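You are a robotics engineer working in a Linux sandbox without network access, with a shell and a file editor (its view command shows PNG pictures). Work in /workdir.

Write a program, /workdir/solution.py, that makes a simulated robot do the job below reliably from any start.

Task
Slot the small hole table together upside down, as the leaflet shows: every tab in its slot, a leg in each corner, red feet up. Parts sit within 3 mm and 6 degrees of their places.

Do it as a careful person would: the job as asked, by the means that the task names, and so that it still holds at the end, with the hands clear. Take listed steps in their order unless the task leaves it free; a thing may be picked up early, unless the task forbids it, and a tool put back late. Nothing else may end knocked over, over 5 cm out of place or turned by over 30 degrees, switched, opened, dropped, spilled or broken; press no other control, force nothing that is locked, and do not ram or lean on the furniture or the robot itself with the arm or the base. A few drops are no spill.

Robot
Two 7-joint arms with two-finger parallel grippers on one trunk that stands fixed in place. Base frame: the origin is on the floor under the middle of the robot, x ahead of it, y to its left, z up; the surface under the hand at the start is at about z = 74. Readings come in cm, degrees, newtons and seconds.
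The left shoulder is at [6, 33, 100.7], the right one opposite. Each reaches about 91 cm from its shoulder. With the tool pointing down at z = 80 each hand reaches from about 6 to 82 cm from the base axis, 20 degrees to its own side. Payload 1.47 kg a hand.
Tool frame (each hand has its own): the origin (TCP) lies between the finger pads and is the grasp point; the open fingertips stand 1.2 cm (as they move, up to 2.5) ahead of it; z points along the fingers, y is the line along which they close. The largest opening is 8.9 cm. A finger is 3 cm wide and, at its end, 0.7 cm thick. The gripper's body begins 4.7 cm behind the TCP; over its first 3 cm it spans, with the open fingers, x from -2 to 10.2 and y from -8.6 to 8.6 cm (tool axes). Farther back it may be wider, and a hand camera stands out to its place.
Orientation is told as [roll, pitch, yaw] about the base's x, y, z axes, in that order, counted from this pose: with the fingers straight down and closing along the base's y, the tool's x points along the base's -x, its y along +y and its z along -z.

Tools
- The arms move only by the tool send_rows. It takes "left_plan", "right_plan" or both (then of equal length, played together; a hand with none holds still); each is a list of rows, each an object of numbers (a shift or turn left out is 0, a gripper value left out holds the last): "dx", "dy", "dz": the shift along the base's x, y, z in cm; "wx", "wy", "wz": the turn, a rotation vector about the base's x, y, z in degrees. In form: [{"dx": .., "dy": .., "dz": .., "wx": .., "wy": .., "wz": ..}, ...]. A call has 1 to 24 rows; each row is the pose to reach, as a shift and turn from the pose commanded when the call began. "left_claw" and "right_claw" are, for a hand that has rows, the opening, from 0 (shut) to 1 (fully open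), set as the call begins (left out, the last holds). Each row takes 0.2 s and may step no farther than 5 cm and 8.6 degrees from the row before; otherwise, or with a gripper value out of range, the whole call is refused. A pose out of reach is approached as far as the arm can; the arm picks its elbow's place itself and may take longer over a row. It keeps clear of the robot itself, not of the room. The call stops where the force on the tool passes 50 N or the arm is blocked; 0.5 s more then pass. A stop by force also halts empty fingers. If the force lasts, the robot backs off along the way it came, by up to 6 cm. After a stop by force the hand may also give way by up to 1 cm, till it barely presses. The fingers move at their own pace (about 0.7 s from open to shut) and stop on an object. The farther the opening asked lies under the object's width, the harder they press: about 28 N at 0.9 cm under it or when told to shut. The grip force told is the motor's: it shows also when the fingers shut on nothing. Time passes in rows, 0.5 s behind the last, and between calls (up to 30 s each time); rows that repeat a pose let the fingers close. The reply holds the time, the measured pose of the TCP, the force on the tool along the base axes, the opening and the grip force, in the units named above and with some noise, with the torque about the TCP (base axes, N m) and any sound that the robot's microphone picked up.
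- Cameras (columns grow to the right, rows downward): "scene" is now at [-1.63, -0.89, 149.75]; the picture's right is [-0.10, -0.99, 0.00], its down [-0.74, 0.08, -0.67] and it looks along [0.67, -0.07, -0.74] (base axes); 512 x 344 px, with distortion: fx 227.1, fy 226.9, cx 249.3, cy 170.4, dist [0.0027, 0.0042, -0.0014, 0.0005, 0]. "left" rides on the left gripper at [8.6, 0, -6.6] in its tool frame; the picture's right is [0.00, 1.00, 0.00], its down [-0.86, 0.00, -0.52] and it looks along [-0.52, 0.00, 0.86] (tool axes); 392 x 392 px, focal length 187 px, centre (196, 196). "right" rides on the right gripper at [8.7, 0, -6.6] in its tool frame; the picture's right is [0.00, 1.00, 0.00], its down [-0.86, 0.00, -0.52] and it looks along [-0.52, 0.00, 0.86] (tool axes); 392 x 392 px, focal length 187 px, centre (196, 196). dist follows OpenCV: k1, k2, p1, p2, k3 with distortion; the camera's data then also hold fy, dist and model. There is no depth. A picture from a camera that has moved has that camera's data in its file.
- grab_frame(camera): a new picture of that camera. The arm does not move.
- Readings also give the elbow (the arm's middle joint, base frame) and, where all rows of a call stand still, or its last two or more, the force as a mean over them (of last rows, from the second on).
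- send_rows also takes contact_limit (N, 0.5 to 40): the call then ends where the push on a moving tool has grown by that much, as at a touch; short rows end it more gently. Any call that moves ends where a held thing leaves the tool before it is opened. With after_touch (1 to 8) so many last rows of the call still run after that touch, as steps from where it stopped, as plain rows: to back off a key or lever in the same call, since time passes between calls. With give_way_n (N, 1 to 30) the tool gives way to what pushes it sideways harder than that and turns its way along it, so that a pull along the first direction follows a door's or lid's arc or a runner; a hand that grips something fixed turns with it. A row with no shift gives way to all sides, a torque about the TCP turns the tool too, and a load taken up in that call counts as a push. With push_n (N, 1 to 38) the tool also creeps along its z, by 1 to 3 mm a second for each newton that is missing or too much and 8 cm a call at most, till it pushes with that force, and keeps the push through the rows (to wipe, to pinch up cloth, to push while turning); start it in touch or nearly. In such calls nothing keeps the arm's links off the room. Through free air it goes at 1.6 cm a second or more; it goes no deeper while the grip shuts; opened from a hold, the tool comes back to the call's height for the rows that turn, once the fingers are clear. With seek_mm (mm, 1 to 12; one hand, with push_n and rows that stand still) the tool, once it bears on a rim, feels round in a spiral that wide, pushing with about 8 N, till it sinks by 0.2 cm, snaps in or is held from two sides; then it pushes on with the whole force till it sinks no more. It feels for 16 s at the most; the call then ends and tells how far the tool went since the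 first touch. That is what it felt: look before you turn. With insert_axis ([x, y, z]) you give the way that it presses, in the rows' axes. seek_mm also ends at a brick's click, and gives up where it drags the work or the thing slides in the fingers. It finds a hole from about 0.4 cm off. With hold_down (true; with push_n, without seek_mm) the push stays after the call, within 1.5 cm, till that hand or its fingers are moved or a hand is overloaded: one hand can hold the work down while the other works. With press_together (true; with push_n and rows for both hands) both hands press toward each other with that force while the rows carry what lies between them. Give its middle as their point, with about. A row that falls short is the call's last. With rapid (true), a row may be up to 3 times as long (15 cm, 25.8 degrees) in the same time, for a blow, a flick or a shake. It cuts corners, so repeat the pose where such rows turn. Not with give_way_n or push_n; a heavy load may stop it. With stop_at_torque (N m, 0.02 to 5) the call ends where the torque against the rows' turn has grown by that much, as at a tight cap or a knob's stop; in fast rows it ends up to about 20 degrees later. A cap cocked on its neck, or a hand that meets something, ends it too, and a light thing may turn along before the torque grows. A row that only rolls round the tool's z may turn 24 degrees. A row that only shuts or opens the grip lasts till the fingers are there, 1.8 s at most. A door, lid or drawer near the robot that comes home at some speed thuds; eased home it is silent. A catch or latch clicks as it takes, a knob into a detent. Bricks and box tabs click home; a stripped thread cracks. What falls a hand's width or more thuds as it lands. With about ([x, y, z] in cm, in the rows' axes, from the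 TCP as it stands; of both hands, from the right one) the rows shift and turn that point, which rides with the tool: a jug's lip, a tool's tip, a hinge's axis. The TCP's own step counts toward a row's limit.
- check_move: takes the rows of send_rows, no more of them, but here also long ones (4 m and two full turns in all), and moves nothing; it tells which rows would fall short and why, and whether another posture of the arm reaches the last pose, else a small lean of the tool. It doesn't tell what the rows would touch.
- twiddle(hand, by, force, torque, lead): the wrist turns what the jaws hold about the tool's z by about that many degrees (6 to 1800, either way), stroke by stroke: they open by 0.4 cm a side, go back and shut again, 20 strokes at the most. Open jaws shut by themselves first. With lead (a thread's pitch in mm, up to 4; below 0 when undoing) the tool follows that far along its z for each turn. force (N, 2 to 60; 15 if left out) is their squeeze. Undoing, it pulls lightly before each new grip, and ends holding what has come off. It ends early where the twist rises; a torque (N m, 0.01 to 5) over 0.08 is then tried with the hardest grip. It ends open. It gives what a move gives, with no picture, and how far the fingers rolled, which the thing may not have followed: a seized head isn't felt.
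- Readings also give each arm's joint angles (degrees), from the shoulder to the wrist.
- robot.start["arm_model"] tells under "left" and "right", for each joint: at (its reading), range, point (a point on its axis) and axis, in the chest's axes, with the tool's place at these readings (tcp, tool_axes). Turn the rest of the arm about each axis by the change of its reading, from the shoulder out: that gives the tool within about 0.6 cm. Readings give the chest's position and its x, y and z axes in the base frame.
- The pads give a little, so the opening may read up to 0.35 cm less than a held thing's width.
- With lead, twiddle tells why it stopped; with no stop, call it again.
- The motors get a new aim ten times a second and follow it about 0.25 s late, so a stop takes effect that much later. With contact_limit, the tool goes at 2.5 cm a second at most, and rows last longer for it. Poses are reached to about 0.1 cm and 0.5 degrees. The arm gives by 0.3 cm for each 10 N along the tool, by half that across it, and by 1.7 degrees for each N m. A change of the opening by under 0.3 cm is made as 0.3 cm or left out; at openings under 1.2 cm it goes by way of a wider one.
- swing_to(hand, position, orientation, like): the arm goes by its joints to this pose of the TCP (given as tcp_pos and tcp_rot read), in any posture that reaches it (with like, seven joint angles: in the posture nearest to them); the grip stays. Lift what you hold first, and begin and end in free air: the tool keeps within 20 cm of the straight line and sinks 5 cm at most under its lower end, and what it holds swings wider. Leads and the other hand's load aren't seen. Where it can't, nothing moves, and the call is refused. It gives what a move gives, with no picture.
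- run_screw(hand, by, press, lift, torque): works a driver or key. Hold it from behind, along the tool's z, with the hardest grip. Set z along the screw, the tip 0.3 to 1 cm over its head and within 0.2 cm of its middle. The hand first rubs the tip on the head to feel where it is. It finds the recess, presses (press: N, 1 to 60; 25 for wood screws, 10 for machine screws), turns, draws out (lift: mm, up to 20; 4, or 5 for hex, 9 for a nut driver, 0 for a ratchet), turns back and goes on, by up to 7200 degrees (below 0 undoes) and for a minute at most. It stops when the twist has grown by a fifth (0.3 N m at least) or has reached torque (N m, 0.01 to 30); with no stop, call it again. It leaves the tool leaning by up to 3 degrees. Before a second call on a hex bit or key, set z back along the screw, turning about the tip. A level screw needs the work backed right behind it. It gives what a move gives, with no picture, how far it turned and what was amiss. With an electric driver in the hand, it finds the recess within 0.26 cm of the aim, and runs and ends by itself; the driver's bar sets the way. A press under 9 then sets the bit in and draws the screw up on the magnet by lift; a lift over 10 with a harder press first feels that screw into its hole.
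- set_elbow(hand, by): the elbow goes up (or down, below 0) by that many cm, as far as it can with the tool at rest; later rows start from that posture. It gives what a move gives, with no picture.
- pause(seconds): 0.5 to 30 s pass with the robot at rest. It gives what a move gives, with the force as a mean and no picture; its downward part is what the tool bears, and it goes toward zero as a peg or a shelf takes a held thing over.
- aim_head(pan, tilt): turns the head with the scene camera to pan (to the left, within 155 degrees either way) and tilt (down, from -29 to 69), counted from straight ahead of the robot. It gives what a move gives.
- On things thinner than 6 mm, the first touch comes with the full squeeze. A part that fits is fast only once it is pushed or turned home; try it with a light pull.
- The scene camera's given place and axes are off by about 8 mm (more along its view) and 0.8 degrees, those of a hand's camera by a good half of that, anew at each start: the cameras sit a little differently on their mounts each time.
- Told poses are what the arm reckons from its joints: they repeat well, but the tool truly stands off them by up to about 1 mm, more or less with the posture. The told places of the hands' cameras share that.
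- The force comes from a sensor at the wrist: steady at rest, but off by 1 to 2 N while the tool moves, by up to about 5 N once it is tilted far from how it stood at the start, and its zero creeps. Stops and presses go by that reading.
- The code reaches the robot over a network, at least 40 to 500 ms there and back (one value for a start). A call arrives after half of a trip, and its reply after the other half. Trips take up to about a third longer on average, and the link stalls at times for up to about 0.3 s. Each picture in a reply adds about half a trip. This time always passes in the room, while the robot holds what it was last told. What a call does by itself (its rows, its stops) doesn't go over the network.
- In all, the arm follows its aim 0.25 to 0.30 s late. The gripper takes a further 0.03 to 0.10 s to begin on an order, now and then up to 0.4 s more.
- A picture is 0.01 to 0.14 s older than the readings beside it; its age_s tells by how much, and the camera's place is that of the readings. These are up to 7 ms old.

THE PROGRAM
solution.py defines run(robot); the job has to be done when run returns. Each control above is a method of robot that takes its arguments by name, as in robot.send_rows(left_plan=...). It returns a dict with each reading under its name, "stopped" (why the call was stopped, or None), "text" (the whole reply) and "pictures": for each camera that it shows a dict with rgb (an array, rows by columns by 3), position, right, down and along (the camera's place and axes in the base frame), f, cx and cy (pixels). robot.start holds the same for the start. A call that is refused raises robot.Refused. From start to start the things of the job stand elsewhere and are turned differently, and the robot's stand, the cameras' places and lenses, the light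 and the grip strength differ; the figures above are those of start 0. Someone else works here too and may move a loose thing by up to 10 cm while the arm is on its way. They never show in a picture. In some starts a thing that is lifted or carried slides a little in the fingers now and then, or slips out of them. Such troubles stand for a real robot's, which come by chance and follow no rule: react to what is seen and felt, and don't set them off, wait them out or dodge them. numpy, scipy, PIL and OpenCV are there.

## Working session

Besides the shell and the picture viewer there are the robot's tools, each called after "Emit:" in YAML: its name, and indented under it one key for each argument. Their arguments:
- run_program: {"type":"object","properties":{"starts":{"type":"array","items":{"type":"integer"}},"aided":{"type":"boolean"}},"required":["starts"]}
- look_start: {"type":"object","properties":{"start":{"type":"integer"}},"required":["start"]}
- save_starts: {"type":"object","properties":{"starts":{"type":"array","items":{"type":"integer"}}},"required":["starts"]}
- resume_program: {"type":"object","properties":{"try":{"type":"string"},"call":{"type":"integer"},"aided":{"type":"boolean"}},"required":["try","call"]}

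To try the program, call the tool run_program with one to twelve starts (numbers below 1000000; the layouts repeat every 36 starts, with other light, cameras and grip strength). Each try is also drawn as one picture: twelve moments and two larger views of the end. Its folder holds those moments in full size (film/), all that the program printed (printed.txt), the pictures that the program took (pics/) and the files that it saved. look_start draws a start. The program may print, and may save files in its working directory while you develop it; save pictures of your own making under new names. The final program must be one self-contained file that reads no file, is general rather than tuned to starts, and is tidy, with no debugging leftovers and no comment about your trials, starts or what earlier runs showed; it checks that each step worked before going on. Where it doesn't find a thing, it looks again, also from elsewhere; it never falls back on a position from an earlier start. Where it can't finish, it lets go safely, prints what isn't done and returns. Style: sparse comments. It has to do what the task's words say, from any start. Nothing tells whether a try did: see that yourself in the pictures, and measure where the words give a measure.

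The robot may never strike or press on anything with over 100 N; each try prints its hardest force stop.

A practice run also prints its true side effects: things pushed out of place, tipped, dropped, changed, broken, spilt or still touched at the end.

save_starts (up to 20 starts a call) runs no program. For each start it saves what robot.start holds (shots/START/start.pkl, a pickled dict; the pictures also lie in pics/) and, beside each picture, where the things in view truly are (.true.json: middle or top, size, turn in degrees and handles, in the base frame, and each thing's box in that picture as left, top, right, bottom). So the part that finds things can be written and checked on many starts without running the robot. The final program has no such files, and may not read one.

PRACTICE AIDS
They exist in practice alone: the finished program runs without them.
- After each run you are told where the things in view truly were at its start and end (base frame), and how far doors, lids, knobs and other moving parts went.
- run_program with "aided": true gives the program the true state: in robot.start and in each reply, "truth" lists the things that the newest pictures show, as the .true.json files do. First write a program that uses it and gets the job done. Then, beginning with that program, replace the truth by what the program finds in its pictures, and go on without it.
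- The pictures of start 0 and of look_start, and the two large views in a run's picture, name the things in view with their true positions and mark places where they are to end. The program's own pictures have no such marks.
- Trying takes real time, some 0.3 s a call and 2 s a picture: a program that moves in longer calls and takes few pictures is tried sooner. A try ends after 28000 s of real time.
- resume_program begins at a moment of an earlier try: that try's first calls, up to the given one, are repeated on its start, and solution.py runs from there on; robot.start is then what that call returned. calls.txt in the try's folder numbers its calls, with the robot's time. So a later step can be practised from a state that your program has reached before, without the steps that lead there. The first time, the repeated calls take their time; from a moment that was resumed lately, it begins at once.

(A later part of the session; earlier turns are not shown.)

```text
truly, at the start (base frame, cm): slotted hole plate middle [58.8, 8.5, 74.3], turned -85.0 degrees; long rib middle [57.0, 37.6, 76.9], turned 0.0 degrees; long apron middle [57.0, 34.2, 76.9], turned 0.0 degrees; long rib middle [57.0, 30.8, 76.9], turned 0.0 degrees; long apron middle [57.0, 27.4, 76.9], turned 0.0 degrees; cross rib middle [57.0, -8.4, 76.9], turned 0.0 degrees; short apron middle [57.0, -11.8, 76.9], turned 0.0 degrees; cross rib middle [57.0, -15.2, 76.9], turned 0.0 degrees; short apron middle [57.0, -18.6, 76.9], turned 0.0 degrees; square tube leg middle [43.1, -5.9, 79.5], turned 100.0 degrees; square tube leg middle [80.3, -24.1, 79.5], turned -13.0 degrees; square tube leg middle [42.8, 16.8, 79.5], turned -145.0 degrees; square tube leg middle [56.4, -24.2, 79.5], turned 124.0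 degrees; knurled nut middle [47.6, -48.0, 74.8], turned -90.0 degrees; pipe flange middle [55.4, -47.0, 74.9], turned -90.0 degrees
truly, at the end (base frame, cm): slotted hole plate middle [58.8, 8.5, 74.3], turned -85.0 degrees; long rib middle [57.0, 37.6, 76.9], turned 0.0 degrees; long apron middle [57.0, 34.2, 76.9], turned 0.0 degrees; long rib middle [57.0, 30.8, 76.9], turned 0.0 degrees; long apron middle [56.9, 27.4, 76.9], turned 0.0 degrees; cross rib middle [57.0, -8.4, 76.9], turned 0.0 degrees; short apron middle [57.0, -11.8, 76.9], turned 0.0 degrees; cross rib middle [57.0, -15.2, 76.9], turned 0.0 degrees; short apron middle [57.0, -18.6, 76.9], turned 0.0 degrees; square tube leg middle [43.1, -5.9, 79.5], turned 100.0 degrees; square tube leg middle [80.3, -24.1, 79.5], turned -13.0 degrees; square tube leg middle [42.8, 16.8, 79.5], turned -145.0 degrees; square tube leg middle [56.4, -24.2, 79.5], turned 124.0 degrees; blue plug middle [54.7, 54.3, 74.8], turned -90.0 degrees; knurled nut middle [47.6, -48.0, 74.8], turned -90.0 degrees; blue hose middle [43.5, 59.5, 74.5]
grip long apron 14.9 [0.06 0.07 2.6 ] 0.0 0 [74.4, 79.4] 0.38 26.3 
lift long apron 17.0 [-0.01  0.03  2.61] 0.0 0 [86.9, 91.9] 0.38 26.7 
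over long apron 21.1 [ 0.06 -0.01  2.61] -90.0 0 [86.8, 92.0] 0.38 26.1 
down long apron 22.8 [ 0.02 -0.03  2.53] -90.0 0 [75.8, 81.0] 0.38 25.7 
wait long apron 32.4 [ 0.02 -0.03  2.56] -90.0 0 [75.7, 80.9] 0.38 26.3 
up long apron 34.1 [0.05 0.05 2.59] -90.0 0 [86.8, 92.0] 0.38 26.1 
back long apron 38.1 [0.03 0.06 2.56] 0.0 0 [86.8, 91.9] 0.38 25.7 
near long apron 39.6 [0.05 0.02 2.62] 0.0 0 [77.9, 82.9] 0.38 25.8 
grip long rib 51.8 [-0.03  0.    2.59] 0.0 0 [74.4, 79.4] 0.38 26.1 
lift long rib 53.9 [-0.02 -0.02  2.6 ] 0.0 0 [86.8, 91.9] 0.38 26.0 
over long rib 57.9 [0.03 0.07 2.58] -90.0 0 [86.9, 91.9] 0.38 26.5 
down long rib 59.6 [-0.03  0.01  2.62] -90.0 0 [75.9, 81.0] 0.38 26.1 
wait long rib 69.2 [-0.   -0.02  2.6 ] -90.0 0 [75.8, 80.8] 0.38 26.2 
up long rib 71.1 [-0.   -0.05  2.65] -90.0 0 [86.8, 91.9] 0.38 25.7 
back long rib 75.0 [-0.07 -0.01  2.55] 0.0 0 [86.9, 91.9] 0.38 25.9 
near long rib 76.5 [ 0.01 -0.01  2.61] 0.0 0 [77.9, 82.9] 0.38 26.5 
grip long apron 89.1 [-0.03 -0.03  2.62] 0.0 1 [74.4, 79.4] 0.38 26.5 
lift long apron 91.2 [-0.08 -0.01  2.59] 0.0 1 [86.9, 91.9] 0.38 25.8 
over long apron 94.9 [-0.03  0.05  2.59] -90.0 0 [86.9, 91.9] 0.38 25.9 
down long apron 96.8 [-0.04  0.05  2.56] -90.0 0 [75.9, 80.9] 0.38 26.0 
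wait long apron 106.5 [-0.03  0.05  2.6 ] -90.0 0 [75.8, 80.8] 0.38 25.7 
up long apron 108.2 [-0.   -0.    2.66] -90.0 0 [86.8, 91.9] 0.38 25.8 
back long apron 112.0 [-0.05 -0.03  2.59] 0.0 0 [86.9, 91.9] 0.38 25.9 
near long apron 113.5 [-0.07  0.07  2.63] 0.0 0 [77.9, 82.9] 0.38 26.5 
grip long rib 125.8 [ 0.02 -0.01  2.6 ] 0.0 1 [74.4, 79.4] 0.38 26.2 
lift long rib 127.9 [0.01 0.01 2.55] 0.0 0 [86.9, 91.9] 0.38 26.3 
over long rib 131.9 [-0.03  0.03  2.64] -90.0 0 [86.8, 91.8] 0.38 26.2 
down long rib 133.7 [ 0.02 -0.04  2.61] -90.0 0 [75.9, 80.9] 0.38 26.1 
wait long rib 143.3 [0.05 0.03 2.59] -90.0 0 [75.8, 80.8] 0.38 26.8 
up long rib 145.0 [ 0.04 -0.04  2.58] -90.0 0 [86.9, 91.9] 0.38 26.2 
back long rib 149.0 [0.03 0.02 2.56] 0.0 0 [86.8, 91.9] 0.38 25.9 
near long rib 150.6 [0.04 0.01 2.6 ] 0.0 0 [77.9, 82.9] 0.38 25.9

start 30: the program ran to its end; ended at 158 s after 64 calls; force stops 0; side effects: none; picture: runs/012_start30/film.png
truly, at the start (base frame, cm): slotted hole plate middle [57.9, 9.0, 74.3], turned 0.0 degrees; long rib middle [57.0, 37.6, 76.9], turned 0.0 degrees; long apron middle [57.0, 34.2, 76.9], turned 0.0 degrees; long rib middle [57.0, 30.8, 76.9], turned 0.0 degrees; long apron middle [57.0, 27.4, 76.9], turned 0.0 degrees; cross rib middle [57.0, -8.4, 76.9], turned 0.0 degrees; short apron middle [57.0, -11.8, 76.9], turned 0.0 degrees; cross rib middle [57.0, -15.2, 76.9], turned 0.0 degrees; short apron middle [57.0, -18.6, 76.9], turned 0.0 degrees; square tube leg middle [40.0, -11.1, 79.5], turned -61.0 degrees; square tube leg middle [62.3, -24.2, 79.5], turned -86.0 degrees; square tube leg middle [39.3, -3.0, 79.5], turned -120.0 degrees; square tube leg middle [38.8, 11.7, 79.5], turned -87.0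 degrees; blue plug middle [54.7, 54.3, 74.8], turned -90.0 degrees; knurled nut middle [47.6, -48.0, 74.8], turned -90.0 degrees; pipe flange middle [55.4, -47.0, 74.9], turned -90.0 degrees
truly, at the end (base frame, cm): slotted hole plate middle [57.9, 9.0, 74.3], turned 0.0 degrees; long rib middle [57.0, 37.6, 76.9], turned 0.0 degrees; long apron middle [56.8, 34.4, 77.7], turned 0.0 degrees; long rib middle [57.0, 30.8, 76.9], turned 0.0 degrees; long apron middle [56.9, 27.4, 76.9], turned 0.0 degrees; cross rib middle [57.0, -8.4, 76.9], turned 0.0 degrees; short apron middle [57.0, -11.8, 76.9], turned 0.0 degrees; cross rib middle [57.0, -15.2, 76.9], turned 0.0 degrees; short apron middle [57.0, -18.6, 76.9], turned 0.0 degrees; square tube leg middle [40.0, -11.1, 79.5], turned -61.0 degrees; square tube leg middle [62.3, -24.2, 79.5], turned -86.0 degrees; square tube leg middle [39.3, -3.0, 79.5], turned -120.0 degrees; square tube leg middle [38.8, 11.7, 79.5], turned -87.0 degrees; blue plug middle [54.7, 54.3, 74.8], turned -90.0 degrees; knurled nut middle [47.6, -48.0, 74.8], turned -90.0 degrees; blue hose middle [43.5, 59.5, 74.5]
grip long apron 16.6 [0.03 0.07 2.65] 0.0 0 [74.4, 79.4] 0.4 26.6 
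lift long apron 18.8 [-0.05 -0.02  2.64] 0.0 0 [86.9, 91.9] 0.4 25.6 
over long apron 22.7 [0.07 0.05 2.6 ] -90.0 0 [86.8, 91.9] 0.4 26.3 
down long apron 24.5 [0.01 0.02 2.66] -90.0 0 [75.9, 80.9] 0.4 26.1 
wait long apron 34.2 [-0.02 -0.04  2.62] -90.0 0 [75.7, 80.8] 0.4 26.6 
up long apron 36.0 [0.01 0.05 2.6 ] -90.0 0 [86.8, 91.9] 0.4 26.5 
back long apron 39.9 [ 0.03 -0.    2.7 ] 0.0 0 [86.8, 91.9] 0.4 26.2 
near long apron 41.5 [-0.    0.01  2.67] 0.0 0 [77.9, 82.9] 0.4 25.9 
grip long rib 53.9 [-0.04 -0.01  2.5 ] 0.0 0 [74.4, 79.4] 0.4 25.8 
lift long rib 56.0 [-0.02  0.    2.52] 0.0 0 [86.9, 91.9] 0.4 26.3 
over long rib 59.8 [-0.06  0.04  2.49] -90.0 0 [86.8, 91.9] 0.4 26.2 
down long rib 61.6 [0.02 0.02 2.54] -90.0 0 [75.9, 81.0] 0.4 26.5 
wait long rib 71.3 [-0.06  0.02  2.55] -90.0 0 [75.8, 80.9] 0.4 26.8 
up long rib 73.0 [0.03 0.03 2.5 ] -90.0 0 [86.9, 91.9] 0.4 26.1 
back long rib 76.9 [-0.02  0.01  2.48] 0.0 0 [86.9, 91.9] 0.4 26.3 
near long rib 78.4 [-0.08  0.06  2.47] 0.0 0 [77.9, 82.9] 0.4 25.8 
grip long apron 91.0 [-0.04 -0.01  2.58] 0.0 0 [74.4, 79.4] 0.4 26.2 
lift long apron 93.1 [-0.01 -0.02  2.58] 0.0 0 [86.9, 91.9] 0.4 26.1 
over long apron 96.9 [-0.03  0.01  2.56] -90.0 0 [86.9, 91.9] 0.4 26.0 
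down long apron 98.8 [-0.01  0.03  2.62] -90.0 0 [75.9, 80.9] 0.4 26.2 
wait long apron 108.5 [-0.02  0.04  2.62] -90.0 0 [75.7, 80.8] 0.4 26.1 
up long apron 110.3 [0.   0.01 2.57] -90.0 0 [86.9, 91.9] 0.4 25.9 
back long apron 114.0 [-0.02  0.04  2.62] 0.0 0 [86.8, 91.9] 0.4 25.9 
near long apron 115.7 [-0.02 -0.02  2.6 ] 0.0 0 [77.8, 82.8] 0.4 26.3 
grip long rib 127.9 [0.02 0.01 2.51] 0.0 1 [74.4, 79.4] 0.4 25.9 
lift long rib 130.1 [0.02 0.02 2.52] 0.0 0 [86.9, 91.9] 0.4 26.8 
over long rib 133.8 [ 0.01 -0.03  2.49] -90.0 0 [86.9, 91.9] 0.4 26.3 
down long rib 135.7 [0.05 0.04 2.5 ] -90.0 0 [75.9, 80.9] 0.4 25.9 
wait long rib 145.4 [0.03 0.02 2.51] -90.0 0 [75.8, 80.8] 0.4 26.1 
up long rib 147.2 [0.07 0.03 2.5 ] -90.0 0 [87.0, 92.0] 0.4 26.0 
back long rib 151.2 [-0.05 -0.    2.53] 0.0 0 [86.9, 92.0] 0.4 26.1 
near long rib 152.8 [-0.03  0.01  2.52] 0.0 0 [77.9, 83.0] 0.4 26.2

start 51: the program ran to its end; ended at 157 s after 64 calls; force stops 0; side effects: none; picture: runs/012_start51/film.png
truly, at the start (base frame, cm): slotted hole plate middle [58.7, 16.7, 74.3], turned -94.0 degrees; long rib middle [57.0, 42.6, 76.9], turned 0.0 degrees; long apron middle [57.0, 39.2, 76.9], turned 0.0 degrees; long rib middle [57.0, 35.8, 76.9], turned 0.0 degrees; long apron middle [57.0, 32.4, 76.9], turned 0.0 degrees; cross rib middle [57.0, -3.4, 76.9], turned 0.0 degrees; short apron middle [57.0, -6.8, 76.9], turned 0.0 degrees; cross rib middle [57.0, -10.2, 76.9], turned 0.0 degrees; short apron middle [57.0, -13.6, 76.9], turned 0.0 degrees; square tube leg middle [41.6, 6.6, 79.5], turned -33.0 degrees; square tube leg middle [39.6, -4.9, 79.5], turned -32.0 degrees; square tube leg middle [39.4, 29.8, 79.5], turned 174.0 degrees; square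 tube leg middle [43.2, 15.4, 79.5], turned -37.0 degrees
truly, at the end (base frame, cm): slotted hole plate middle [58.7, 16.7, 74.3], turned -94.0 degrees; long rib middle [57.0, 42.6, 76.9], turned 0.0 degrees; long apron middle [57.2, 39.2, 76.9], turned 0.0 degrees; long rib middle [57.0, 35.8, 76.9], turned 0.0 degrees; long apron middle [57.0, 32.4, 76.9], turned 0.0 degrees; cross rib middle [57.0, -3.4, 76.9], turned 0.0 degrees; short apron middle [57.0, -6.8, 76.9], turned 0.0 degrees; cross rib middle [57.0, -10.2, 76.9], turned 0.0 degrees; short apron middle [57.0, -13.6, 76.9], turned 0.0 degrees; square tube leg middle [41.6, 6.6, 79.5], turned -33.0 degrees; square tube leg middle [39.6, -4.9, 79.5], turned -32.0 degrees; square tube leg middle [39.4, 29.8, 79.5], turned 174.0 degrees; square tube leg middle [43.2, 15.4, 79.5], turned -37.0 degrees; blue plug middle [54.7, 59.3, 74.8], turned -90.0 degrees; knurled nut middle [47.6, -43.0, 74.8], turned -90.0 degrees; blue hose middle [43.5, 64.5, 74.5]
grip long apron 15.3 [ 0.04 -0.02  2.62] 0.0 1 [74.4, 79.4] 0.39 25.8 
lift long apron 17.4 [ 0.02 -0.05  2.62] 0.0 1 [86.9, 91.9] 0.39 26.0 
over long apron 21.1 [ 0.08 -0.02  2.62] -90.0 0 [86.8, 91.8] 0.39 26.5 
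down long apron 22.9 [0.08 0.01 2.63] -90.0 0 [75.9, 80.9] 0.39 25.8 
wait long apron 32.5 [ 0.01 -0.06  2.59] -90.0 0 [75.7, 80.8] 0.39 26.4 
up long apron 34.2 [0.03 0.04 2.66] -90.0 0 [86.8, 91.9] 0.39 26.0 
back long apron 38.0 [0.01 0.02 2.62] 0.0 0 [86.9, 91.9] 0.39 26.8 
near long apron 39.5 [-0.03 -0.01  2.61] 0.0 0 [77.8, 82.8] 0.39 26.2 
grip long rib 53.1 [ 0.06 -0.01  2.72] 0.0 1 [74.4, 79.4] 0.39 25.4 
lift long rib 55.3 [ 0.04 -0.02  2.73] 0.0 0 [86.9, 91.9] 0.39 25.8 
over long rib 59.0 [0.07 0.04 2.76] -90.0 0 [86.8, 91.9] 0.39 26.2 
down long rib 60.7 [0.09 0.03 2.75] -90.0 0 [75.9, 81.0] 0.39 26.0 
wait long rib 70.4 [-0.    0.01  2.77] -90.0 0 [75.7, 80.8] 0.39 26.5 
up long rib 72.1 [0.   0.05 2.77] -90.0 0 [86.8, 91.9] 0.39 26.4 
back long rib 75.8 [0.04 0.03 2.72] 0.0 0 [86.9, 91.9] 0.39 26.6 
near long rib 78.1 [ 0.05 -0.01  2.72] 0.0 0 [77.9, 82.9] 0.39 25.8 
grip long apron 90.3 [-0.01 -0.    2.52] 0.0 0 [74.4, 79.4] 0.39 26.1 
lift long apron 92.4 [-0.04 -0.03  2.53] 0.0 0 [86.9, 91.9] 0.39 26.4 
over long apron 96.3 [-0.    0.04  2.51] -90.0 0 [86.9, 91.9] 0.39 26.3 
down long apron 98.1 [-0.03  0.03  2.55] -90.0 0 [75.9, 80.9] 0.39 25.8 
wait long apron 107.7 [-0.02  0.02  2.55] -90.0 0 [75.8, 80.8] 0.39 26.4 
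up long apron 110.2 [-0.    0.02  2.55] -90.0 0 [86.8, 91.8] 0.39 26.1 
back long apron 114.2 [0.   0.01 2.53] 0.0 0 [86.8, 91.8] 0.39 26.0 
near long apron 115.7 [-0.03  0.01  2.5 ] 0.0 0 [77.8, 82.9] 0.39 26.0 
grip long rib 127.8 [0.08 0.01 2.59] 0.0 0 [74.4, 79.4] 0.39 26.7 
lift long rib 130.0 [ 0.07 -0.02  2.62] 0.0 0 [86.8, 91.8] 0.39 25.6 
over long rib 133.7 [ 0.02 -0.01  2.65] -90.0 0 [86.8, 91.9] 0.39 25.7 
down long rib 135.5 [0.08 0.01 2.64] -90.0 0 [75.8, 80.8] 0.39 26.8 
wait long rib 145.1 [ 0.01 -0.02  2.66] -90.0 0 [75.7, 80.8] 0.39 26.2 
up long rib 146.8 [0.11 0.01 2.66] -90.0 0 [86.8, 91.9] 0.39 26.1 
back long rib 150.6 [0.02 0.   2.67] 0.0 0 [86.8, 91.9] 0.39 26.1 
near long rib 152.1 [0.07 0.01 2.58] 0.0 0 [77.9, 82.9] 0.39 25.8

start 39: the program ran to its end; ended at 160 s after 64 calls; force stops 0; side effects: none; picture: runs/012_start39/film.png
truly, at the start (base frame, cm): slotted hole plate middle [61.8, 2.0, 74.3], turned -178.0 degrees; long rib middle [62.0, 32.6, 76.9], turned 0.0 degrees; long apron middle [62.0, 29.2, 76.9], turned 0.0 degrees; long rib middle [62.0, 25.8, 76.9], turned 0.0 degrees; long apron middle [62.0, 22.4, 76.9], turned 0.0 degrees; cross rib middle [62.0, -13.4, 76.9], turned 0.0 degrees; short apron middle [62.0, -16.8, 76.9], turned 0.0 degrees; cross rib middle [62.0, -20.2, 76.9], turned 0.0 degrees; short apron middle [62.0, -23.6, 76.9], turned 0.0 degrees; square tube leg middle [59.9, -29.2, 79.5], turned 135.0 degrees; square tube leg middle [41.7, -29.6, 79.5], turned 104.0 degrees; square tube leg middle [47.3, -13.4, 79.5], turned 7.0 degrees; square tube leg middle [43.9, -22.8, 79.5], turned 7.0 degrees
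truly, at the end (base frame, cm): slotted hole plate middle [61.8, 2.0, 74.3], turned -178.0 degrees; long rib middle [61.9, 32.7, 76.9], turned 0.0 degrees; long apron middle [61.7, 29.2, 76.9], turned 0.0 degrees; long rib middle [61.9, 25.8, 76.9], turned 0.0 degrees; long apron middle [61.9, 22.4, 76.9], turned 0.0 degrees; cross rib middle [62.0, -13.4, 76.9], turned 0.0 degrees; short apron middle [62.0, -16.8, 76.9], turned 0.0 degrees; cross rib middle [62.0, -20.2, 76.9], turned 0.0 degrees; short apron middle [62.0, -23.6, 76.9], turned 0.0 degrees; square tube leg middle [59.9, -29.2, 79.5], turned 135.0 degrees; square tube leg middle [41.7, -29.6, 79.5], turned 104.0 degrees; square tube leg middle [47.3, -13.4, 79.5], turned 7.0 degrees; square tube leg middle [43.9, -22.8, 79.5], turned 7.0 degrees; blue plug middle [59.7, 49.3, 74.8], turned -90.0 degrees; blue hose middle [48.5, 54.6, 74.5]; blue plug middle [59.7, 59.7, 74.8], turned -90.0 degrees
grip long apron 16.0 [-0.05 -0.    2.6 ] 0.0 0 [74.4, 79.4] 0.4 21.8 
lift long apron 18.1 [-0.06  0.03  2.64] 0.0 0 [86.9, 92.0] 0.4 21.1 
over long apron 22.2 [-0.07 -0.02  2.56] -90.0 0 [86.9, 92.0] 0.4 20.8 
down long apron 23.9 [-0.01  0.04  2.59] -90.0 0 [75.9, 80.9] 0.4 21.1 
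wait long apron 33.6 [-0.06  0.03  2.58] -90.0 0 [75.8, 80.8] 0.4 21.1 
up long apron 35.3 [-0.05 -0.02  2.58] -90.0 0 [86.9, 91.9] 0.4 21.0 
back long apron 39.2 [-0.12  0.05  2.58] 0.0 0 [87.0, 92.0] 0.4 21.0 
near long apron 40.8 [-0.04 -0.02  2.62] 0.0 0 [77.9, 83.0] 0.4 21.1 
grip long rib 52.9 [-0.12  0.02  2.63] 0.0 0 [74.4, 79.4] 0.4 21.2 
lift long rib 55.0 [-0.18  0.05  2.61] 0.0 0 [86.9, 91.9] 0.4 21.2 
over long rib 58.8 [-0.13 -0.02  2.64] -90.0 0 [86.9, 91.9] 0.4 20.7 
down long rib 60.5 [-0.16 -0.04  2.6 ] -90.0 0 [75.9, 80.9] 0.4 21.3 
wait long rib 70.2 [-0.11 -0.03  2.66] -90.0 0 [75.8, 80.8] 0.4 21.5 
up long rib 71.9 [-0.12 -0.05  2.59] -90.0 0 [86.9, 91.9] 0.4 21.1 
back long rib 75.9 [-0.1   0.05  2.65] 0.0 0 [86.9, 91.9] 0.4 20.9 
near long rib 77.4 [-0.15  0.03  2.64] 0.0 0 [77.8, 82.9] 0.4 20.8 
grip long apron 91.2 [-0.11  0.03  2.64] 0.0 0 [74.4, 79.4] 0.4 21.3 
lift long apron 93.3 [-0.12  0.05  2.63] 0.0 0 [86.9, 91.9] 0.4 20.7 
over long apron 97.3 [-0.07  0.03  2.67] -90.0 0 [86.9, 91.9] 0.4 20.9 
down long apron 99.2 [-0.1  -0.    2.61] -90.0 0 [75.9, 81.0] 0.4 21.0 
wait long apron 108.8 [-0.05 -0.    2.68] -90.0 0 [75.8, 80.9] 0.4 20.6 
up long apron 110.5 [-0.14 -0.    2.66] -90.0 0 [86.9, 91.9] 0.4 21.2 
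back long apron 114.5 [-0.07 -0.01  2.63] 0.0 0 [87.0, 92.0] 0.4 21.6 
near long apron 116.2 [-0.18  0.03  2.69] 0.0 0 [77.9, 83.0] 0.4 21.4 
grip long rib 130.1 [0.   0.02 2.52] 0.0 0 [74.4, 79.4] 0.4 21.1 
lift long rib 132.4 [-0.05  0.03  2.56] 0.0 0 [87.0, 92.0] 0.4 21.3 
over long rib 136.4 [ 0.   -0.01  2.59] -90.0 0 [86.9, 92.0] 0.4 20.7 
down long rib 138.1 [-0.06  0.01  2.54] -90.0 1 [75.9, 81.1] 0.4 21.8 
wait long rib 147.8 [-0.01 -0.01  2.52] -90.0 1 [75.8, 81.0] 0.4 21.1 
up long rib 149.5 [-0.03 -0.02  2.58] -90.0 1 [86.8, 92.0] 0.4 20.7 
back long rib 153.5 [-0.02 -0.01  2.54] 0.0 0 [86.9, 92.0] 0.4 21.6 
near long rib 155.0 [-0.01 -0.03  2.57] 0.0 0 [77.9, 82.9] 0.4 21.3

start 41: the program ran to its end; ended at 22 s after 11 calls; force stops 0; side effects: none; picture: runs/012_start41/film.png
truly, at the start (base frame, cm): slotted hole plate middle [58.2, 4.4, 74.3], turned -100.0 degrees; long rib middle [62.0, 32.6, 76.9], turned 0.0 degrees; long apron middle [62.0, 29.2, 76.9], turned 0.0 degrees; long rib middle [62.0, 25.8, 76.9], turned 0.0 degrees; long apron middle [62.0, 22.4, 76.9], turned 0.0 degrees; cross rib middle [62.0, -13.4, 76.9], turned 0.0 degrees; short apron middle [62.0, -16.8, 76.9], turned 0.0 degrees; cross rib middle [62.0, -20.2, 76.9], turned 0.0 degrees; short apron middle [62.0, -23.6, 76.9], turned 0.0 degrees; square tube leg middle [54.4, -29.9, 79.5], turned 66.0 degrees; square tube leg middle [64.3, -29.0, 79.5], turned 61.0 degrees; square tube leg middle [44.1, 26.4, 79.5], turned 51.0 degrees; square tube leg middle [48.9, -14.5, 79.5], turned -178.0 degrees
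truly, at the end (base frame, cm): slotted hole plate middle [58.2, 4.4, 74.3], turned -100.0 degrees; long rib middle [62.0, 32.6, 76.9], turned 0.0 degrees; long apron middle [62.0, 29.2, 76.9], turned 0.0 degrees; long rib middle [62.0, 25.8, 76.9], turned 0.0 degrees; long apron middle [59.2, 10.4, 77.1], turned -63.0 degrees; cross rib middle [62.0, -13.4, 76.9], turned 0.0 degrees; short apron middle [62.0, -16.8, 76.9], turned 0.0 degrees; cross rib middle [62.0, -20.2, 76.9], turned 0.0 degrees; short apron middle [62.0, -23.6, 76.9], turned 0.0 degrees; square tube leg middle [54.4, -29.9, 79.5], turned 66.0 degrees; square tube leg middle [64.3, -29.0, 79.5], turned 61.0 degrees; square tube leg middle [44.1, 26.4, 79.5], turned 51.0 degrees; square tube leg middle [48.9, -14.5, 79.5], turned -178.0 degrees; leaflet middle [89.7, 10.0, 87.3], turned -93.0 degrees; knurled nut middle [52.6, -53.0, 74.8], turned -90.0 degrees; knurled nut middle [52.6, -60.0, 74.8], turned -90.0 degrees
grip long apron 16.5 [-0.    0.01  2.63] 0.0 0 [74.4, 79.4] 0.4 25.5 
lift long apron 18.5 [-0.02  0.02  2.62] 0.0 0 [86.9, 91.9] 0.4 25.6 
over long apron 21.6 [-3.17 -1.34 14.97] -63.0 1 [74.6, 79.6] 0.0 22.3 stopped in row 13 (left hand): the held thing left the tool;
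LOST [([62.0, 29.2, 76.9], 0.0, 0), ([59.2, 10.4, 77.1], -63.0, 0)]

start 42: the program ran to its end; ended at 150 s after 64 calls; force stops 0; side effects: none; picture: runs/012_start42/film.png
truly, at the start (base frame, cm): slotted hole plate middle [62.8, -3.5, 74.3], turned -92.0 degrees; long rib middle [62.0, 22.6, 76.9], turned 0.0 degrees; long apron middle [62.0, 19.2, 76.9], turned 0.0 degrees; long rib middle [62.0, 15.8, 76.9], turned 0.0 degrees; long apron middle [62.0, 12.4, 76.9], turned 0.0 degrees; cross rib middle [62.0, -23.4, 76.9], turned 0.0 degrees; short apron middle [62.0, -26.8, 76.9], turned 0.0 degrees; cross rib middle [62.0, -30.2, 76.9], turned 0.0 degrees; short apron middle [62.0, -33.6, 76.9], turned 0.0 degrees; square tube leg middle [47.2, -16.1, 79.5], turned 24.0 degrees; square tube leg middle [67.5, -42.3, 79.5], turned 167.0 degrees; square tube leg middle [45.1, -5.9, 79.5], turned 95.0 degrees; square tube leg middle [46.4, -26.5, 79.5], turned -157.0 degrees; blue plug middle [59.7, 39.3, 74.8], turned -90.0 degrees; blue hose middle [48.5, 44.6, 74.5]
truly, at the end (base frame, cm): slotted hole plate middle [62.8, -3.5, 74.3], turned -92.0 degrees; long rib middle [62.0, 22.6, 76.9], turned 0.0 degrees; long apron middle [62.0, 19.2, 76.9], turned 0.0 degrees; long rib middle [62.0, 15.8, 76.9], turned 0.0 degrees; long apron middle [62.0, 12.4, 76.9], turned 0.0 degrees; cross rib middle [62.0, -23.4, 76.9], turned 0.0 degrees; short apron middle [62.0, -26.8, 76.9], turned 0.0 degrees; cross rib middle [62.0, -30.2, 76.9], turned 0.0 degrees; short apron middle [62.0, -33.6, 76.9], turned 0.0 degrees; square tube leg middle [47.2, -16.1, 79.5], turned 24.0 degrees; square tube leg middle [67.5, -42.3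, 79.5], turned 167.0 degrees; square tube leg middle [45.1, -5.9, 79.5], turned 95.0 degrees; square tube leg middle [46.4, -26.5, 79.5], turned -157.0 degrees; blue plug middle [59.7, 39.3, 74.8], turned -90.0 degrees; blue hose middle [48.5, 44.6, 74.5]; blue plug middle [59.7, 49.7, 74.8], turned -90.0 degrees
grip long apron 15.0 [-0.05 -0.02  2.6 ] 0.0 0 [74.4, 79.4] 0.39 26.4 
lift long apron 17.0 [-0.04  0.01  2.56] 0.0 0 [86.8, 91.9] 0.39 26.4 
over long apron 20.8 [-0.09 -0.01  2.57] -90.0 0 [86.9, 91.9] 0.39 26.2 
down long apron 22.4 [-0.07 -0.07  2.61] -90.0 0 [75.9, 80.9] 0.39 25.8 
wait long apron 31.8 [-0.12 -0.08  2.58] -90.0 0 [75.8, 80.8] 0.39 26.4 
up long apron 33.4 [-0.11 -0.05  2.58] -90.0 0 [86.9, 91.9] 0.39 26.2 
back long apron 37.0 [ 0.02 -0.05  2.59] 0.0 0 [86.9, 91.9] 0.39 26.2 
near long apron 38.4 [-0.05 -0.05  2.64] 0.0 0 [77.9, 83.0] 0.39 26.0 
grip long rib 49.8 [-0.03 -0.03  2.57] 0.0 0 [74.4, 79.4] 0.39 26.1 
lift long rib 51.8 [-0.   -0.03  2.53] 0.0 0 [87.0, 92.0] 0.39 26.6 
over long rib 55.6 [-0.1  -0.05  2.55] -90.0 0 [87.0, 92.0] 0.39 25.9 
down long rib 57.2 [-0.05  0.01  2.55] -90.0 0 [75.9, 80.9] 0.39 26.2 
wait long rib 66.5 [-0.11  0.03  2.57] -90.0 0 [75.8, 80.8] 0.39 25.4 
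up long rib 68.1 [-0.12 -0.07  2.58] -90.0 0 [86.9, 91.9] 0.39 26.3 
back long rib 71.9 [ 0.02 -0.08  2.57] 0.0 0 [86.9, 91.9] 0.39 25.9 
near long rib 73.3 [-0.05 -0.06  2.58] 0.0 0 [78.0, 83.0] 0.39 26.7 
grip long apron 85.7 [0.02 0.   2.66] 0.0 0 [74.4, 79.4] 0.39 25.9 
lift long apron 87.7 [ 0.02 -0.05  2.68] 0.0 0 [86.9, 91.9] 0.39 26.0 
over long apron 91.3 [ 0.01 -0.05  2.71] -89.0 0 [86.8, 91.9] 0.39 26.4 
down long apron 92.9 [-0.   0.   2.7] -90.0 0 [75.9, 81.0] 0.39 26.3 
wait long apron 102.3 [-0.06 -0.03  2.62] -90.0 0 [75.7, 80.8] 0.39 26.5 
up long apron 103.9 [-0.07 -0.07  2.65] -90.0 0 [86.9, 91.9] 0.39 25.7 
back long apron 107.7 [ 0.   -0.08  2.63] 0.0 0 [86.8, 91.9] 0.39 26.2 
near long apron 109.1 [ 0.07 -0.01  2.63] 0.0 0 [77.8, 83.0] 0.39 26.1 
grip long rib 121.9 [-0.01 -0.03  2.64] 0.0 0 [74.4, 79.4] 0.39 26.2 
lift long rib 123.9 [-0.08 -0.06  2.62] 0.0 0 [86.9, 91.9] 0.39 26.6 
over long rib 127.7 [-0.12 -0.09  2.71] -89.0 0 [86.9, 92.0] 0.39 26.2 
down long rib 129.3 [-0.03 -0.07  2.62] -90.0 0 [76.0, 81.0] 0.39 26.1 
wait long rib 138.6 [-0.11  0.02  2.59] -90.0 0 [75.8, 80.9] 0.39 26.3 
up long rib 140.2 [-0.05 -0.05  2.64] -90.0 0 [86.9, 91.9] 0.39 26.5 
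back long rib 143.8 [-0.01 -0.09  2.7 ] 0.0 0 [86.9, 92.0] 0.39 25.8 
near long rib 145.4 [-0.04 -0.04  2.62] 0.0 0 [77.9, 83.0] 0.39 26.3

start 43: the program ran to its end; ended at 167 s after 64 calls; force stops 0; side effects: none; picture: runs/012_start43/film.png
truly, at the start (base frame, cm): slotted hole plate middle [59.1, 0.8, 74.3], turned 104.0 degrees; long rib middle [62.0, 27.6, 76.9], turned 0.0 degrees; long apron middle [62.0, 24.2, 76.9], turned 0.0 degrees; long rib middle [62.0, 20.8, 76.9], turned 0.0 degrees; long apron middle [62.0, 17.4, 76.9], turned 0.0 degrees; cross rib middle [62.0, -18.4, 76.9], turned 0.0 degrees; short apron middle [62.0, -21.8, 76.9], turned 0.0 degrees; cross rib middle [62.0, -25.2, 76.9], turned 0.0 degrees; short apron middle [62.0, -28.6, 76.9], turned 0.0 degrees; square tube leg middle [48.0, -18.7, 79.5], turned 7.0 degrees; square tube leg middle [43.1, -31.2, 79.5], turned -48.0 degrees; square tube leg middle [42.5, 14.8, 79.5], turned -92.0 degrees; square tube leg middle [41.4, -12.1, 79.5], turned -50.0 degrees
truly, at the end (base frame, cm): slotted hole plate middle [59.1, 0.8, 74.3], turned 104.0 degrees; long rib middle [62.0, 27.7, 76.9], turned 0.0 degrees; long apron middle [61.9, 24.2, 76.9], turned 0.0 degrees; long rib middle [62.0, 20.9, 76.9], turned 0.0 degrees; long apron middle [62.0, 17.5, 76.9], turned 0.0 degrees; cross rib middle [62.0, -18.4, 76.9], turned 0.0 degrees; short apron middle [62.0, -21.8, 76.9], turned 0.0 degrees; cross rib middle [62.0, -25.2, 76.9], turned 0.0 degrees; short apron middle [62.0, -28.6, 76.9], turned 0.0 degrees; square tube leg middle [48.0, -18.7, 79.5], turned 7.0 degrees; square tube leg middle [43.1, -31.2, 79.5], turned -48.0 degrees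; square tube leg middle [42.5, 14.8, 79.5], turned -92.0 degrees; square tube leg middle [41.4, -12.1, 79.5], turned -50.0 degrees; blue plug middle [59.7, 44.3, 74.8], turned -90.0 degrees; blue hose middle [48.5, 49.6, 74.5]; blue plug middle [59.7, 54.7, 74.8], turned -90.0 degrees
grip long apron 15.9 [0.07 0.01 2.57] 0.0 0 [74.4, 79.4] 0.4 26.5 
lift long apron 18.1 [ 0.03 -0.04  2.53] 0.0 0 [86.9, 91.9] 0.4 25.8 
over long apron 22.2 [0.07 0.07 2.52] -90.0 0 [86.8, 91.9] 0.4 26.6 
down long apron 24.1 [0.01 0.01 2.52] -90.0 0 [75.9, 80.9] 0.4 25.8 
wait long apron 33.9 [0.03 0.09 2.52] -90.0 0 [75.7, 80.8] 0.4 26.3 
up long apron 35.7 [0.06 0.   2.52] -90.0 0 [86.9, 92.0] 0.4 25.6 
back long apron 39.8 [0.07 0.   2.49] 0.0 0 [86.9, 92.0] 0.4 26.5 
near long apron 41.5 [-0.02  0.03  2.54] 0.0 0 [78.0, 83.0] 0.4 25.8 
grip long rib 56.2 [ 0.01 -0.09  2.61] 0.0 0 [74.4, 79.4] 0.4 26.1 
lift long rib 58.6 [ 0.02 -0.08  2.66] 0.0 0 [86.8, 91.9] 0.4 26.2 
over long rib 62.5 [0.06 0.03 2.58] -90.0 0 [86.9, 91.9] 0.4 25.7 
down long rib 64.4 [-0.02  0.02  2.61] -90.0 0 [75.9, 80.9] 0.4 26.1 
wait long rib 74.2 [-0.    0.02  2.58] -90.0 0 [75.8, 80.8] 0.4 25.9 
up long rib 76.0 [0.05 0.06 2.66] -90.0 0 [86.8, 91.8] 0.4 26.1 
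back long rib 79.8 [-0.01 -0.05  2.59] 0.0 0 [86.9, 91.9] 0.4 26.6 
near long rib 81.6 [-0.03 -0.08  2.64] 0.0 0 [77.8, 82.8] 0.4 26.1 
grip long apron 96.2 [-0.09  0.02  2.6 ] 0.0 0 [74.4, 79.4] 0.4 27.0 
lift long apron 98.4 [-0.04 -0.    2.64] 0.0 0 [86.8, 91.9] 0.4 26.5 
over long apron 102.4 [-0.04 -0.02  2.67] -90.0 0 [86.8, 91.9] 0.4 25.9 
down long apron 104.3 [-0.09  0.02  2.66] -90.0 0 [75.8, 80.9] 0.4 26.0 
wait long apron 114.1 [-0.08  0.02  2.64] -90.0 0 [75.7, 80.8] 0.4 26.1 
up long apron 116.0 [-0.08  0.06  2.61] -90.0 0 [86.8, 91.9] 0.4 25.9 
back long apron 120.0 [-0.07 -0.    2.67] 0.0 0 [86.8, 91.9] 0.4 26.0 
near long apron 121.6 [-0.05 -0.03  2.6 ] 0.0 0 [77.8, 82.9] 0.4 26.5 
grip long rib 136.2 [-0.09 -0.    2.62] 0.0 0 [74.4, 79.4] 0.4 26.1 
lift long rib 138.4 [-0.09 -0.02  2.62] 0.0 0 [86.8, 91.8] 0.4 26.2 
over long rib 142.2 [-0.12  0.04  2.66] -90.0 0 [86.8, 91.9] 0.4 25.9 
down long rib 144.0 [-0.11  0.06  2.65] -90.0 0 [75.8, 80.8] 0.4 26.5 
wait long rib 153.9 [-0.07  0.05  2.69] -90.0 0 [75.7, 80.8] 0.4 26.4 
up long rib 155.7 [-0.08  0.07  2.65] -90.0 0 [86.8, 91.8] 0.4 26.0 
back long rib 159.6 [-0.06  0.03  2.59] 0.0 0 [86.8, 91.9] 0.4 26.1 
near long rib 161.3 [-0.11  0.01  2.6 ] 0.0 0 [77.7, 82.8] 0.4 25.9

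start 48: the program ran to its end; ended at 158 s after 64 calls; force stops 0; side effects: none; picture: runs/012_start48/film.png
truly, at the start (base frame, cm): slotted hole plate middle [65.1, 2.5, 74.3], turned -92.0 degrees; long rib middle [62.0, 32.6, 76.9], turned 0.0 degrees; long apron middle [62.0, 29.2, 76.9], turned 0.0 degrees; long rib middle [62.0, 25.8, 76.9], turned 0.0 degrees; long apron middle [62.0, 22.4, 76.9], turned 0.0 degrees; cross rib middle [62.0, -13.4, 76.9], turned 0.0 degrees; short apron middle [62.0, -16.8, 76.9], turned 0.0 degrees; cross rib middle [62.0, -20.2, 76.9], turned 0.0 degrees; short apron middle [62.0, -23.6, 76.9], turned 0.0 degrees; square tube leg middle [45.2, -13.6, 79.5], turned 123.0 degrees; square tube leg middle [59.0, -30.0, 79.5], turned 106.0 degrees; square tube leg middle [49.7, 4.8, 79.5], turned 76.0 degrees; square tube leg middle [44.9, -2.3, 79.5], turned -29.0 degrees; blue plug middle [59.7, 49.3, 74.8], turned -90.0 degrees; blue hose middle [48.5, 54.6, 74.5]; knurled nut middle [52.6, -53.0, 74.8], turned -90.0 degrees
truly, at the end (base frame, cm): slotted hole plate middle [65.1, 2.5, 74.3], turned -92.0 degrees; long rib middle [62.0, 32.7, 76.9], turned 0.0 degrees; long apron middle [62.0, 29.2, 76.9], turned 0.0 degrees; long rib middle [62.0, 25.9, 76.9], turned 0.0 degrees; long apron middle [62.0, 22.5, 76.9], turned 0.0 degrees; cross rib middle [62.0, -13.4, 76.9], turned 0.0 degrees; short apron middle [62.0, -16.8, 76.9], turned 0.0 degrees; cross rib middle [62.0, -20.2, 76.9], turned 0.0 degrees; short apron middle [62.0, -23.6, 76.9], turned 0.0 degrees; square tube leg middle [45.2, -13.6, 79.5], turned 123.0 degrees; square tube leg middle [59.0, -30.0, 79.5],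 turned 106.0 degrees; square tube leg middle [49.7, 4.8, 79.5], turned 76.0 degrees; square tube leg middle [44.9, -2.3, 79.5], turned -29.0 degrees; blue plug middle [59.7, 49.3, 74.8], turned -90.0 degrees; blue hose middle [48.5, 54.6, 74.5]; blue plug middle [59.7, 59.7, 74.8], turned -90.0 degrees
grip long apron 15.3 [ 0.09 -0.03  2.55] 0.0 0 [74.4, 79.4] 0.4 25.9 
lift long apron 17.4 [ 0.08 -0.04  2.52] 0.0 0 [86.9, 91.9] 0.4 26.4 
over long apron 21.3 [ 0.   -0.08  2.6 ] -90.0 1 [86.9, 92.0] 0.4 26.0 
down long apron 23.0 [-0.05 -0.06  2.59] -90.0 1 [75.9, 81.0] 0.4 26.3 
wait long apron 32.6 [ 0.   -0.07  2.55] -90.0 1 [75.7, 80.9] 0.4 26.1 
up long apron 34.3 [ 0.04 -0.07  2.61] -90.0 1 [86.8, 91.9] 0.4 25.7 
back long apron 38.2 [ 0.08 -0.02  2.5 ] 0.0 1 [86.8, 91.9] 0.4 26.2 
near long apron 39.7 [ 0.08 -0.04  2.53] 0.0 1 [77.8, 82.9] 0.4 25.8 
grip long rib 53.3 [-0.1  -0.03  2.68] 0.0 0 [74.4, 79.4] 0.4 26.6 
lift long rib 55.4 [-0.17 -0.03  2.7 ] 0.0 0 [86.8, 91.8] 0.4 26.6 
over long rib 59.1 [-0.19 -0.01  2.63] -90.0 0 [86.8, 91.9] 0.4 26.0 
down long rib 60.8 [-0.2  -0.04  2.66] -90.0 0 [75.8, 80.8] 0.4 26.9 
wait long rib 70.4 [-0.19 -0.04  2.7 ] -90.0 0 [75.7, 80.7] 0.4 25.7 
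up long rib 72.2 [-0.22 -0.02  2.68] -90.0 0 [86.8, 91.8] 0.4 25.8 
back long rib 75.9 [-0.09 -0.08  2.66] 0.0 0 [86.8, 91.9] 0.4 25.9 
near long rib 77.4 [-0.09 -0.01  2.68] 0.0 0 [77.9, 83.0] 0.4 26.3 
grip long apron 91.2 [-0.02 -0.05  2.6 ] 0.0 0 [74.4, 79.4] 0.4 25.9 
lift long apron 93.3 [-0.05 -0.05  2.61] 0.0 0 [86.9, 91.9] 0.4 25.8 
over long apron 97.0 [-0.11 -0.09  2.61] -90.0 0 [86.8, 91.9] 0.4 25.8 
down long apron 98.7 [-0.11 -0.03  2.59] -90.0 1 [75.8, 80.9] 0.4 26.0 
wait long apron 108.3 [-0.06 -0.05  2.69] -90.0 0 [75.7, 80.8] 0.4 26.1 
up long apron 110.0 [-0.09 -0.12  2.6 ] -90.0 0 [86.8, 91.9] 0.4 26.4 
back long apron 113.7 [-0.   -0.03  2.62] 0.0 0 [86.9, 91.9] 0.4 26.6 
near long apron 115.2 [-0.06 -0.08  2.59] 0.0 0 [77.9, 82.9] 0.4 26.3 
grip long rib 128.6 [-0.01 -0.07  2.66] 0.0 0 [74.4, 79.4] 0.4 26.0 
lift long rib 130.7 [-0.05 -0.04  2.64] 0.0 0 [86.9, 91.9] 0.4 25.9 
over long rib 134.6 [-0.09 -0.03  2.62] -90.0 0 [86.8, 91.9] 0.4 25.8 
down long rib 136.3 [-0.07 -0.09  2.65] -90.0 0 [75.8, 80.9] 0.4 26.2 
wait long rib 145.9 [-0.13 -0.03  2.62] -90.0 0 [75.7, 80.8] 0.4 26.1 
up long rib 147.6 [-0.14 -0.06  2.66] -90.0 0 [86.9, 91.9] 0.4 26.3 
back long rib 151.3 [-0.09 -0.08  2.64] 0.0 0 [86.9, 91.9] 0.4 26.5 
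near long rib 152.8 [-0.04 -0.08  2.61] 0.0 0 [77.8, 82.9] 0.4 25.8

start 49: the program ran to its end; ended at 153 s after 64 calls; force stops 0; side effects: none; picture: runs/012_start49/film.png
truly, at the start (base frame, cm): slotted hole plate middle [63.6, 5.4, 74.3], turned 96.0 degrees; long rib middle [62.0, 32.6, 76.9], turned 0.0 degrees; long apron middle [62.0, 29.2, 76.9], turned 0.0 degrees; long rib middle [62.0, 25.8, 76.9], turned 0.0 degrees; long apron middle [62.0, 22.4, 76.9], turned 0.0 degrees; cross rib middle [62.0, -13.4, 76.9], turned 0.0 degrees; short apron middle [62.0, -16.8, 76.9], turned 0.0 degrees; cross rib middle [62.0, -20.2, 76.9], turned 0.0 degrees; short apron middle [62.0, -23.6, 76.9], turned 0.0 degrees; square tube leg middle [76.8, -30.0, 79.5], turned -6.0 degrees; square tube leg middle [46.4, -28.1, 79.5], turned 6.0 degrees; square tube leg middle [45.0, 13.8, 79.5], turned -105.0 degrees; square tube leg middle [46.0, -7.0, 79.5], turned 121.0 degrees; blue plug middle [59.7, 49.3, 74.8], turned -90.0 degrees; leaflet middle [89.6, -0.3, 87.3], turned -97.0 degrees; blue hose middle [48.5, 54.6, 74.5]
truly, at the end (base frame, cm): slotted hole plate middle [63.6, 5.4, 74.3], turned 96.0 degrees; long rib middle [62.0, 32.6, 76.9], turned 1.0 degrees; long apron middle [61.9, 29.2, 76.9], turned 0.0 degrees; long rib middle [62.0, 25.8, 76.9], turned 0.0 degrees; long apron middle [62.2, 22.4, 76.9], turned 0.0 degrees; cross rib middle [62.0, -13.4, 76.9], turned 0.0 degrees; short apron middle [62.0, -16.8, 76.9], turned 0.0 degrees; cross rib middle [62.0, -20.2, 76.9], turned 0.0 degrees; short apron middle [62.0, -23.6, 76.9], turned 0.0 degrees; square tube leg middle [76.8, -30.0, 79.5], turned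 -6.0 degrees; square tube leg middle [46.4, -28.1, 79.5], turned 6.0 degrees; square tube leg middle [45.0, 13.8, 79.5], turned -105.0 degrees; square tube leg middle [46.0, -7.0, 79.5], turned 121.0 degrees; blue plug middle [59.7, 49.3, 74.8], turned -90.0 degrees; blue hose middle [48.5, 54.6, 74.5]; blue plug middle [59.7, 59.7, 74.8], turned -90.0 degrees
grip long apron 16.1 [-0.04  0.01  2.63] 0.0 1 [74.4, 79.4] 0.4 26.4 
lift long apron 18.1 [-0.01  0.02  2.6 ] 0.0 0 [86.9, 91.9] 0.4 26.5 
over long apron 21.8 [-0.06 -0.04  2.68] -90.0 0 [86.8, 91.9] 0.4 26.5 
down long apron 23.5 [-0.03  0.02  2.65] -90.0 0 [75.9, 80.9] 0.4 25.7 
wait long apron 32.9 [-0.01  0.01  2.62] -90.0 0 [75.7, 80.8] 0.4 26.3 
up long apron 34.6 [ 0.01 -0.01  2.7 ] -90.0 0 [86.8, 91.9] 0.4 26.5 
back long apron 38.2 [-0.08  0.02  2.59] 0.0 1 [86.8, 91.9] 0.4 26.0 
near long apron 39.7 [-0.04  0.03  2.61] 0.0 1 [77.8, 82.9] 0.4 26.4 
grip long rib 51.3 [-0.05  0.05  2.61] 0.0 0 [74.4, 79.4] 0.4 25.7 
lift long rib 53.4 [-0.03  0.04  2.56] 0.0 0 [86.8, 91.9] 0.4 25.7 
over long rib 57.3 [-0.08 -0.01  2.63] -90.0 0 [86.9, 91.9] 0.4 26.0 
down long rib 59.1 [-0.05  0.02  2.57] -90.0 0 [75.8, 80.9] 0.4 26.3 
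wait long rib 68.6 [-0.01  0.03  2.59] -90.0 0 [75.7, 80.8] 0.4 25.8 
up long rib 70.2 [-0.07  0.06  2.66] -90.0 0 [86.8, 91.9] 0.4 26.1 
back long rib 74.1 [-0.06  0.01  2.58] 0.0 0 [86.9, 91.9] 0.4 25.8 
near long rib 75.5 [-0.07  0.01  2.6 ] 0.0 0 [78.0, 83.0] 0.4 26.0 
grip long apron 88.8 [-0.01 -0.05  2.62] 0.0 0 [74.4, 79.4] 0.4 26.3 
lift long apron 90.9 [-0.03  0.05  2.64] 0.0 0 [86.9, 91.9] 0.4 26.1 
over long apron 94.5 [0.01 0.05 2.58] -90.0 0 [87.0, 92.0] 0.4 25.5 
down long apron 96.3 [0.02 0.04 2.63] -90.0 0 [75.8, 80.8] 0.4 26.0 
wait long apron 105.8 [0.04 0.04 2.57] -90.0 0 [75.7, 80.8] 0.4 26.4 
up long apron 107.5 [ 0.02 -0.01  2.62] -90.0 0 [86.9, 91.9] 0.4 26.6 
back long apron 111.1 [0.01 0.08 2.64] 0.0 0 [86.9, 91.9] 0.4 26.0 
near long apron 112.7 [-0.06  0.07  2.65] 0.0 0 [77.9, 82.9] 0.4 26.0 
grip long rib 124.4 [0.01 0.06 2.6 ] 0.0 0 [74.4, 79.4] 0.4 25.8 
lift long rib 126.4 [-0.    0.03  2.63] 0.0 0 [86.9, 91.9] 0.4 25.7 
over long rib 130.2 [0.03 0.04 2.66] -90.0 0 [86.9, 92.0] 0.4 26.2 
down long rib 131.9 [-0.    0.07  2.65] -90.0 0 [75.9, 81.0] 0.4 26.2 
wait long rib 141.4 [0.05 0.08 2.65] -90.0 0 [75.8, 80.9] 0.4 26.5 
up long rib 143.0 [0.03 0.04 2.62] -90.0 0 [86.9, 92.0] 0.4 26.1 
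back long rib 146.7 [-0.02  0.04  2.63] 0.0 0 [86.9, 92.0] 0.4 26.0 
near long rib 148.2 [-0.05  0.    2.65] 0.0 0 [77.9, 83.0] 0.4 25.7
```

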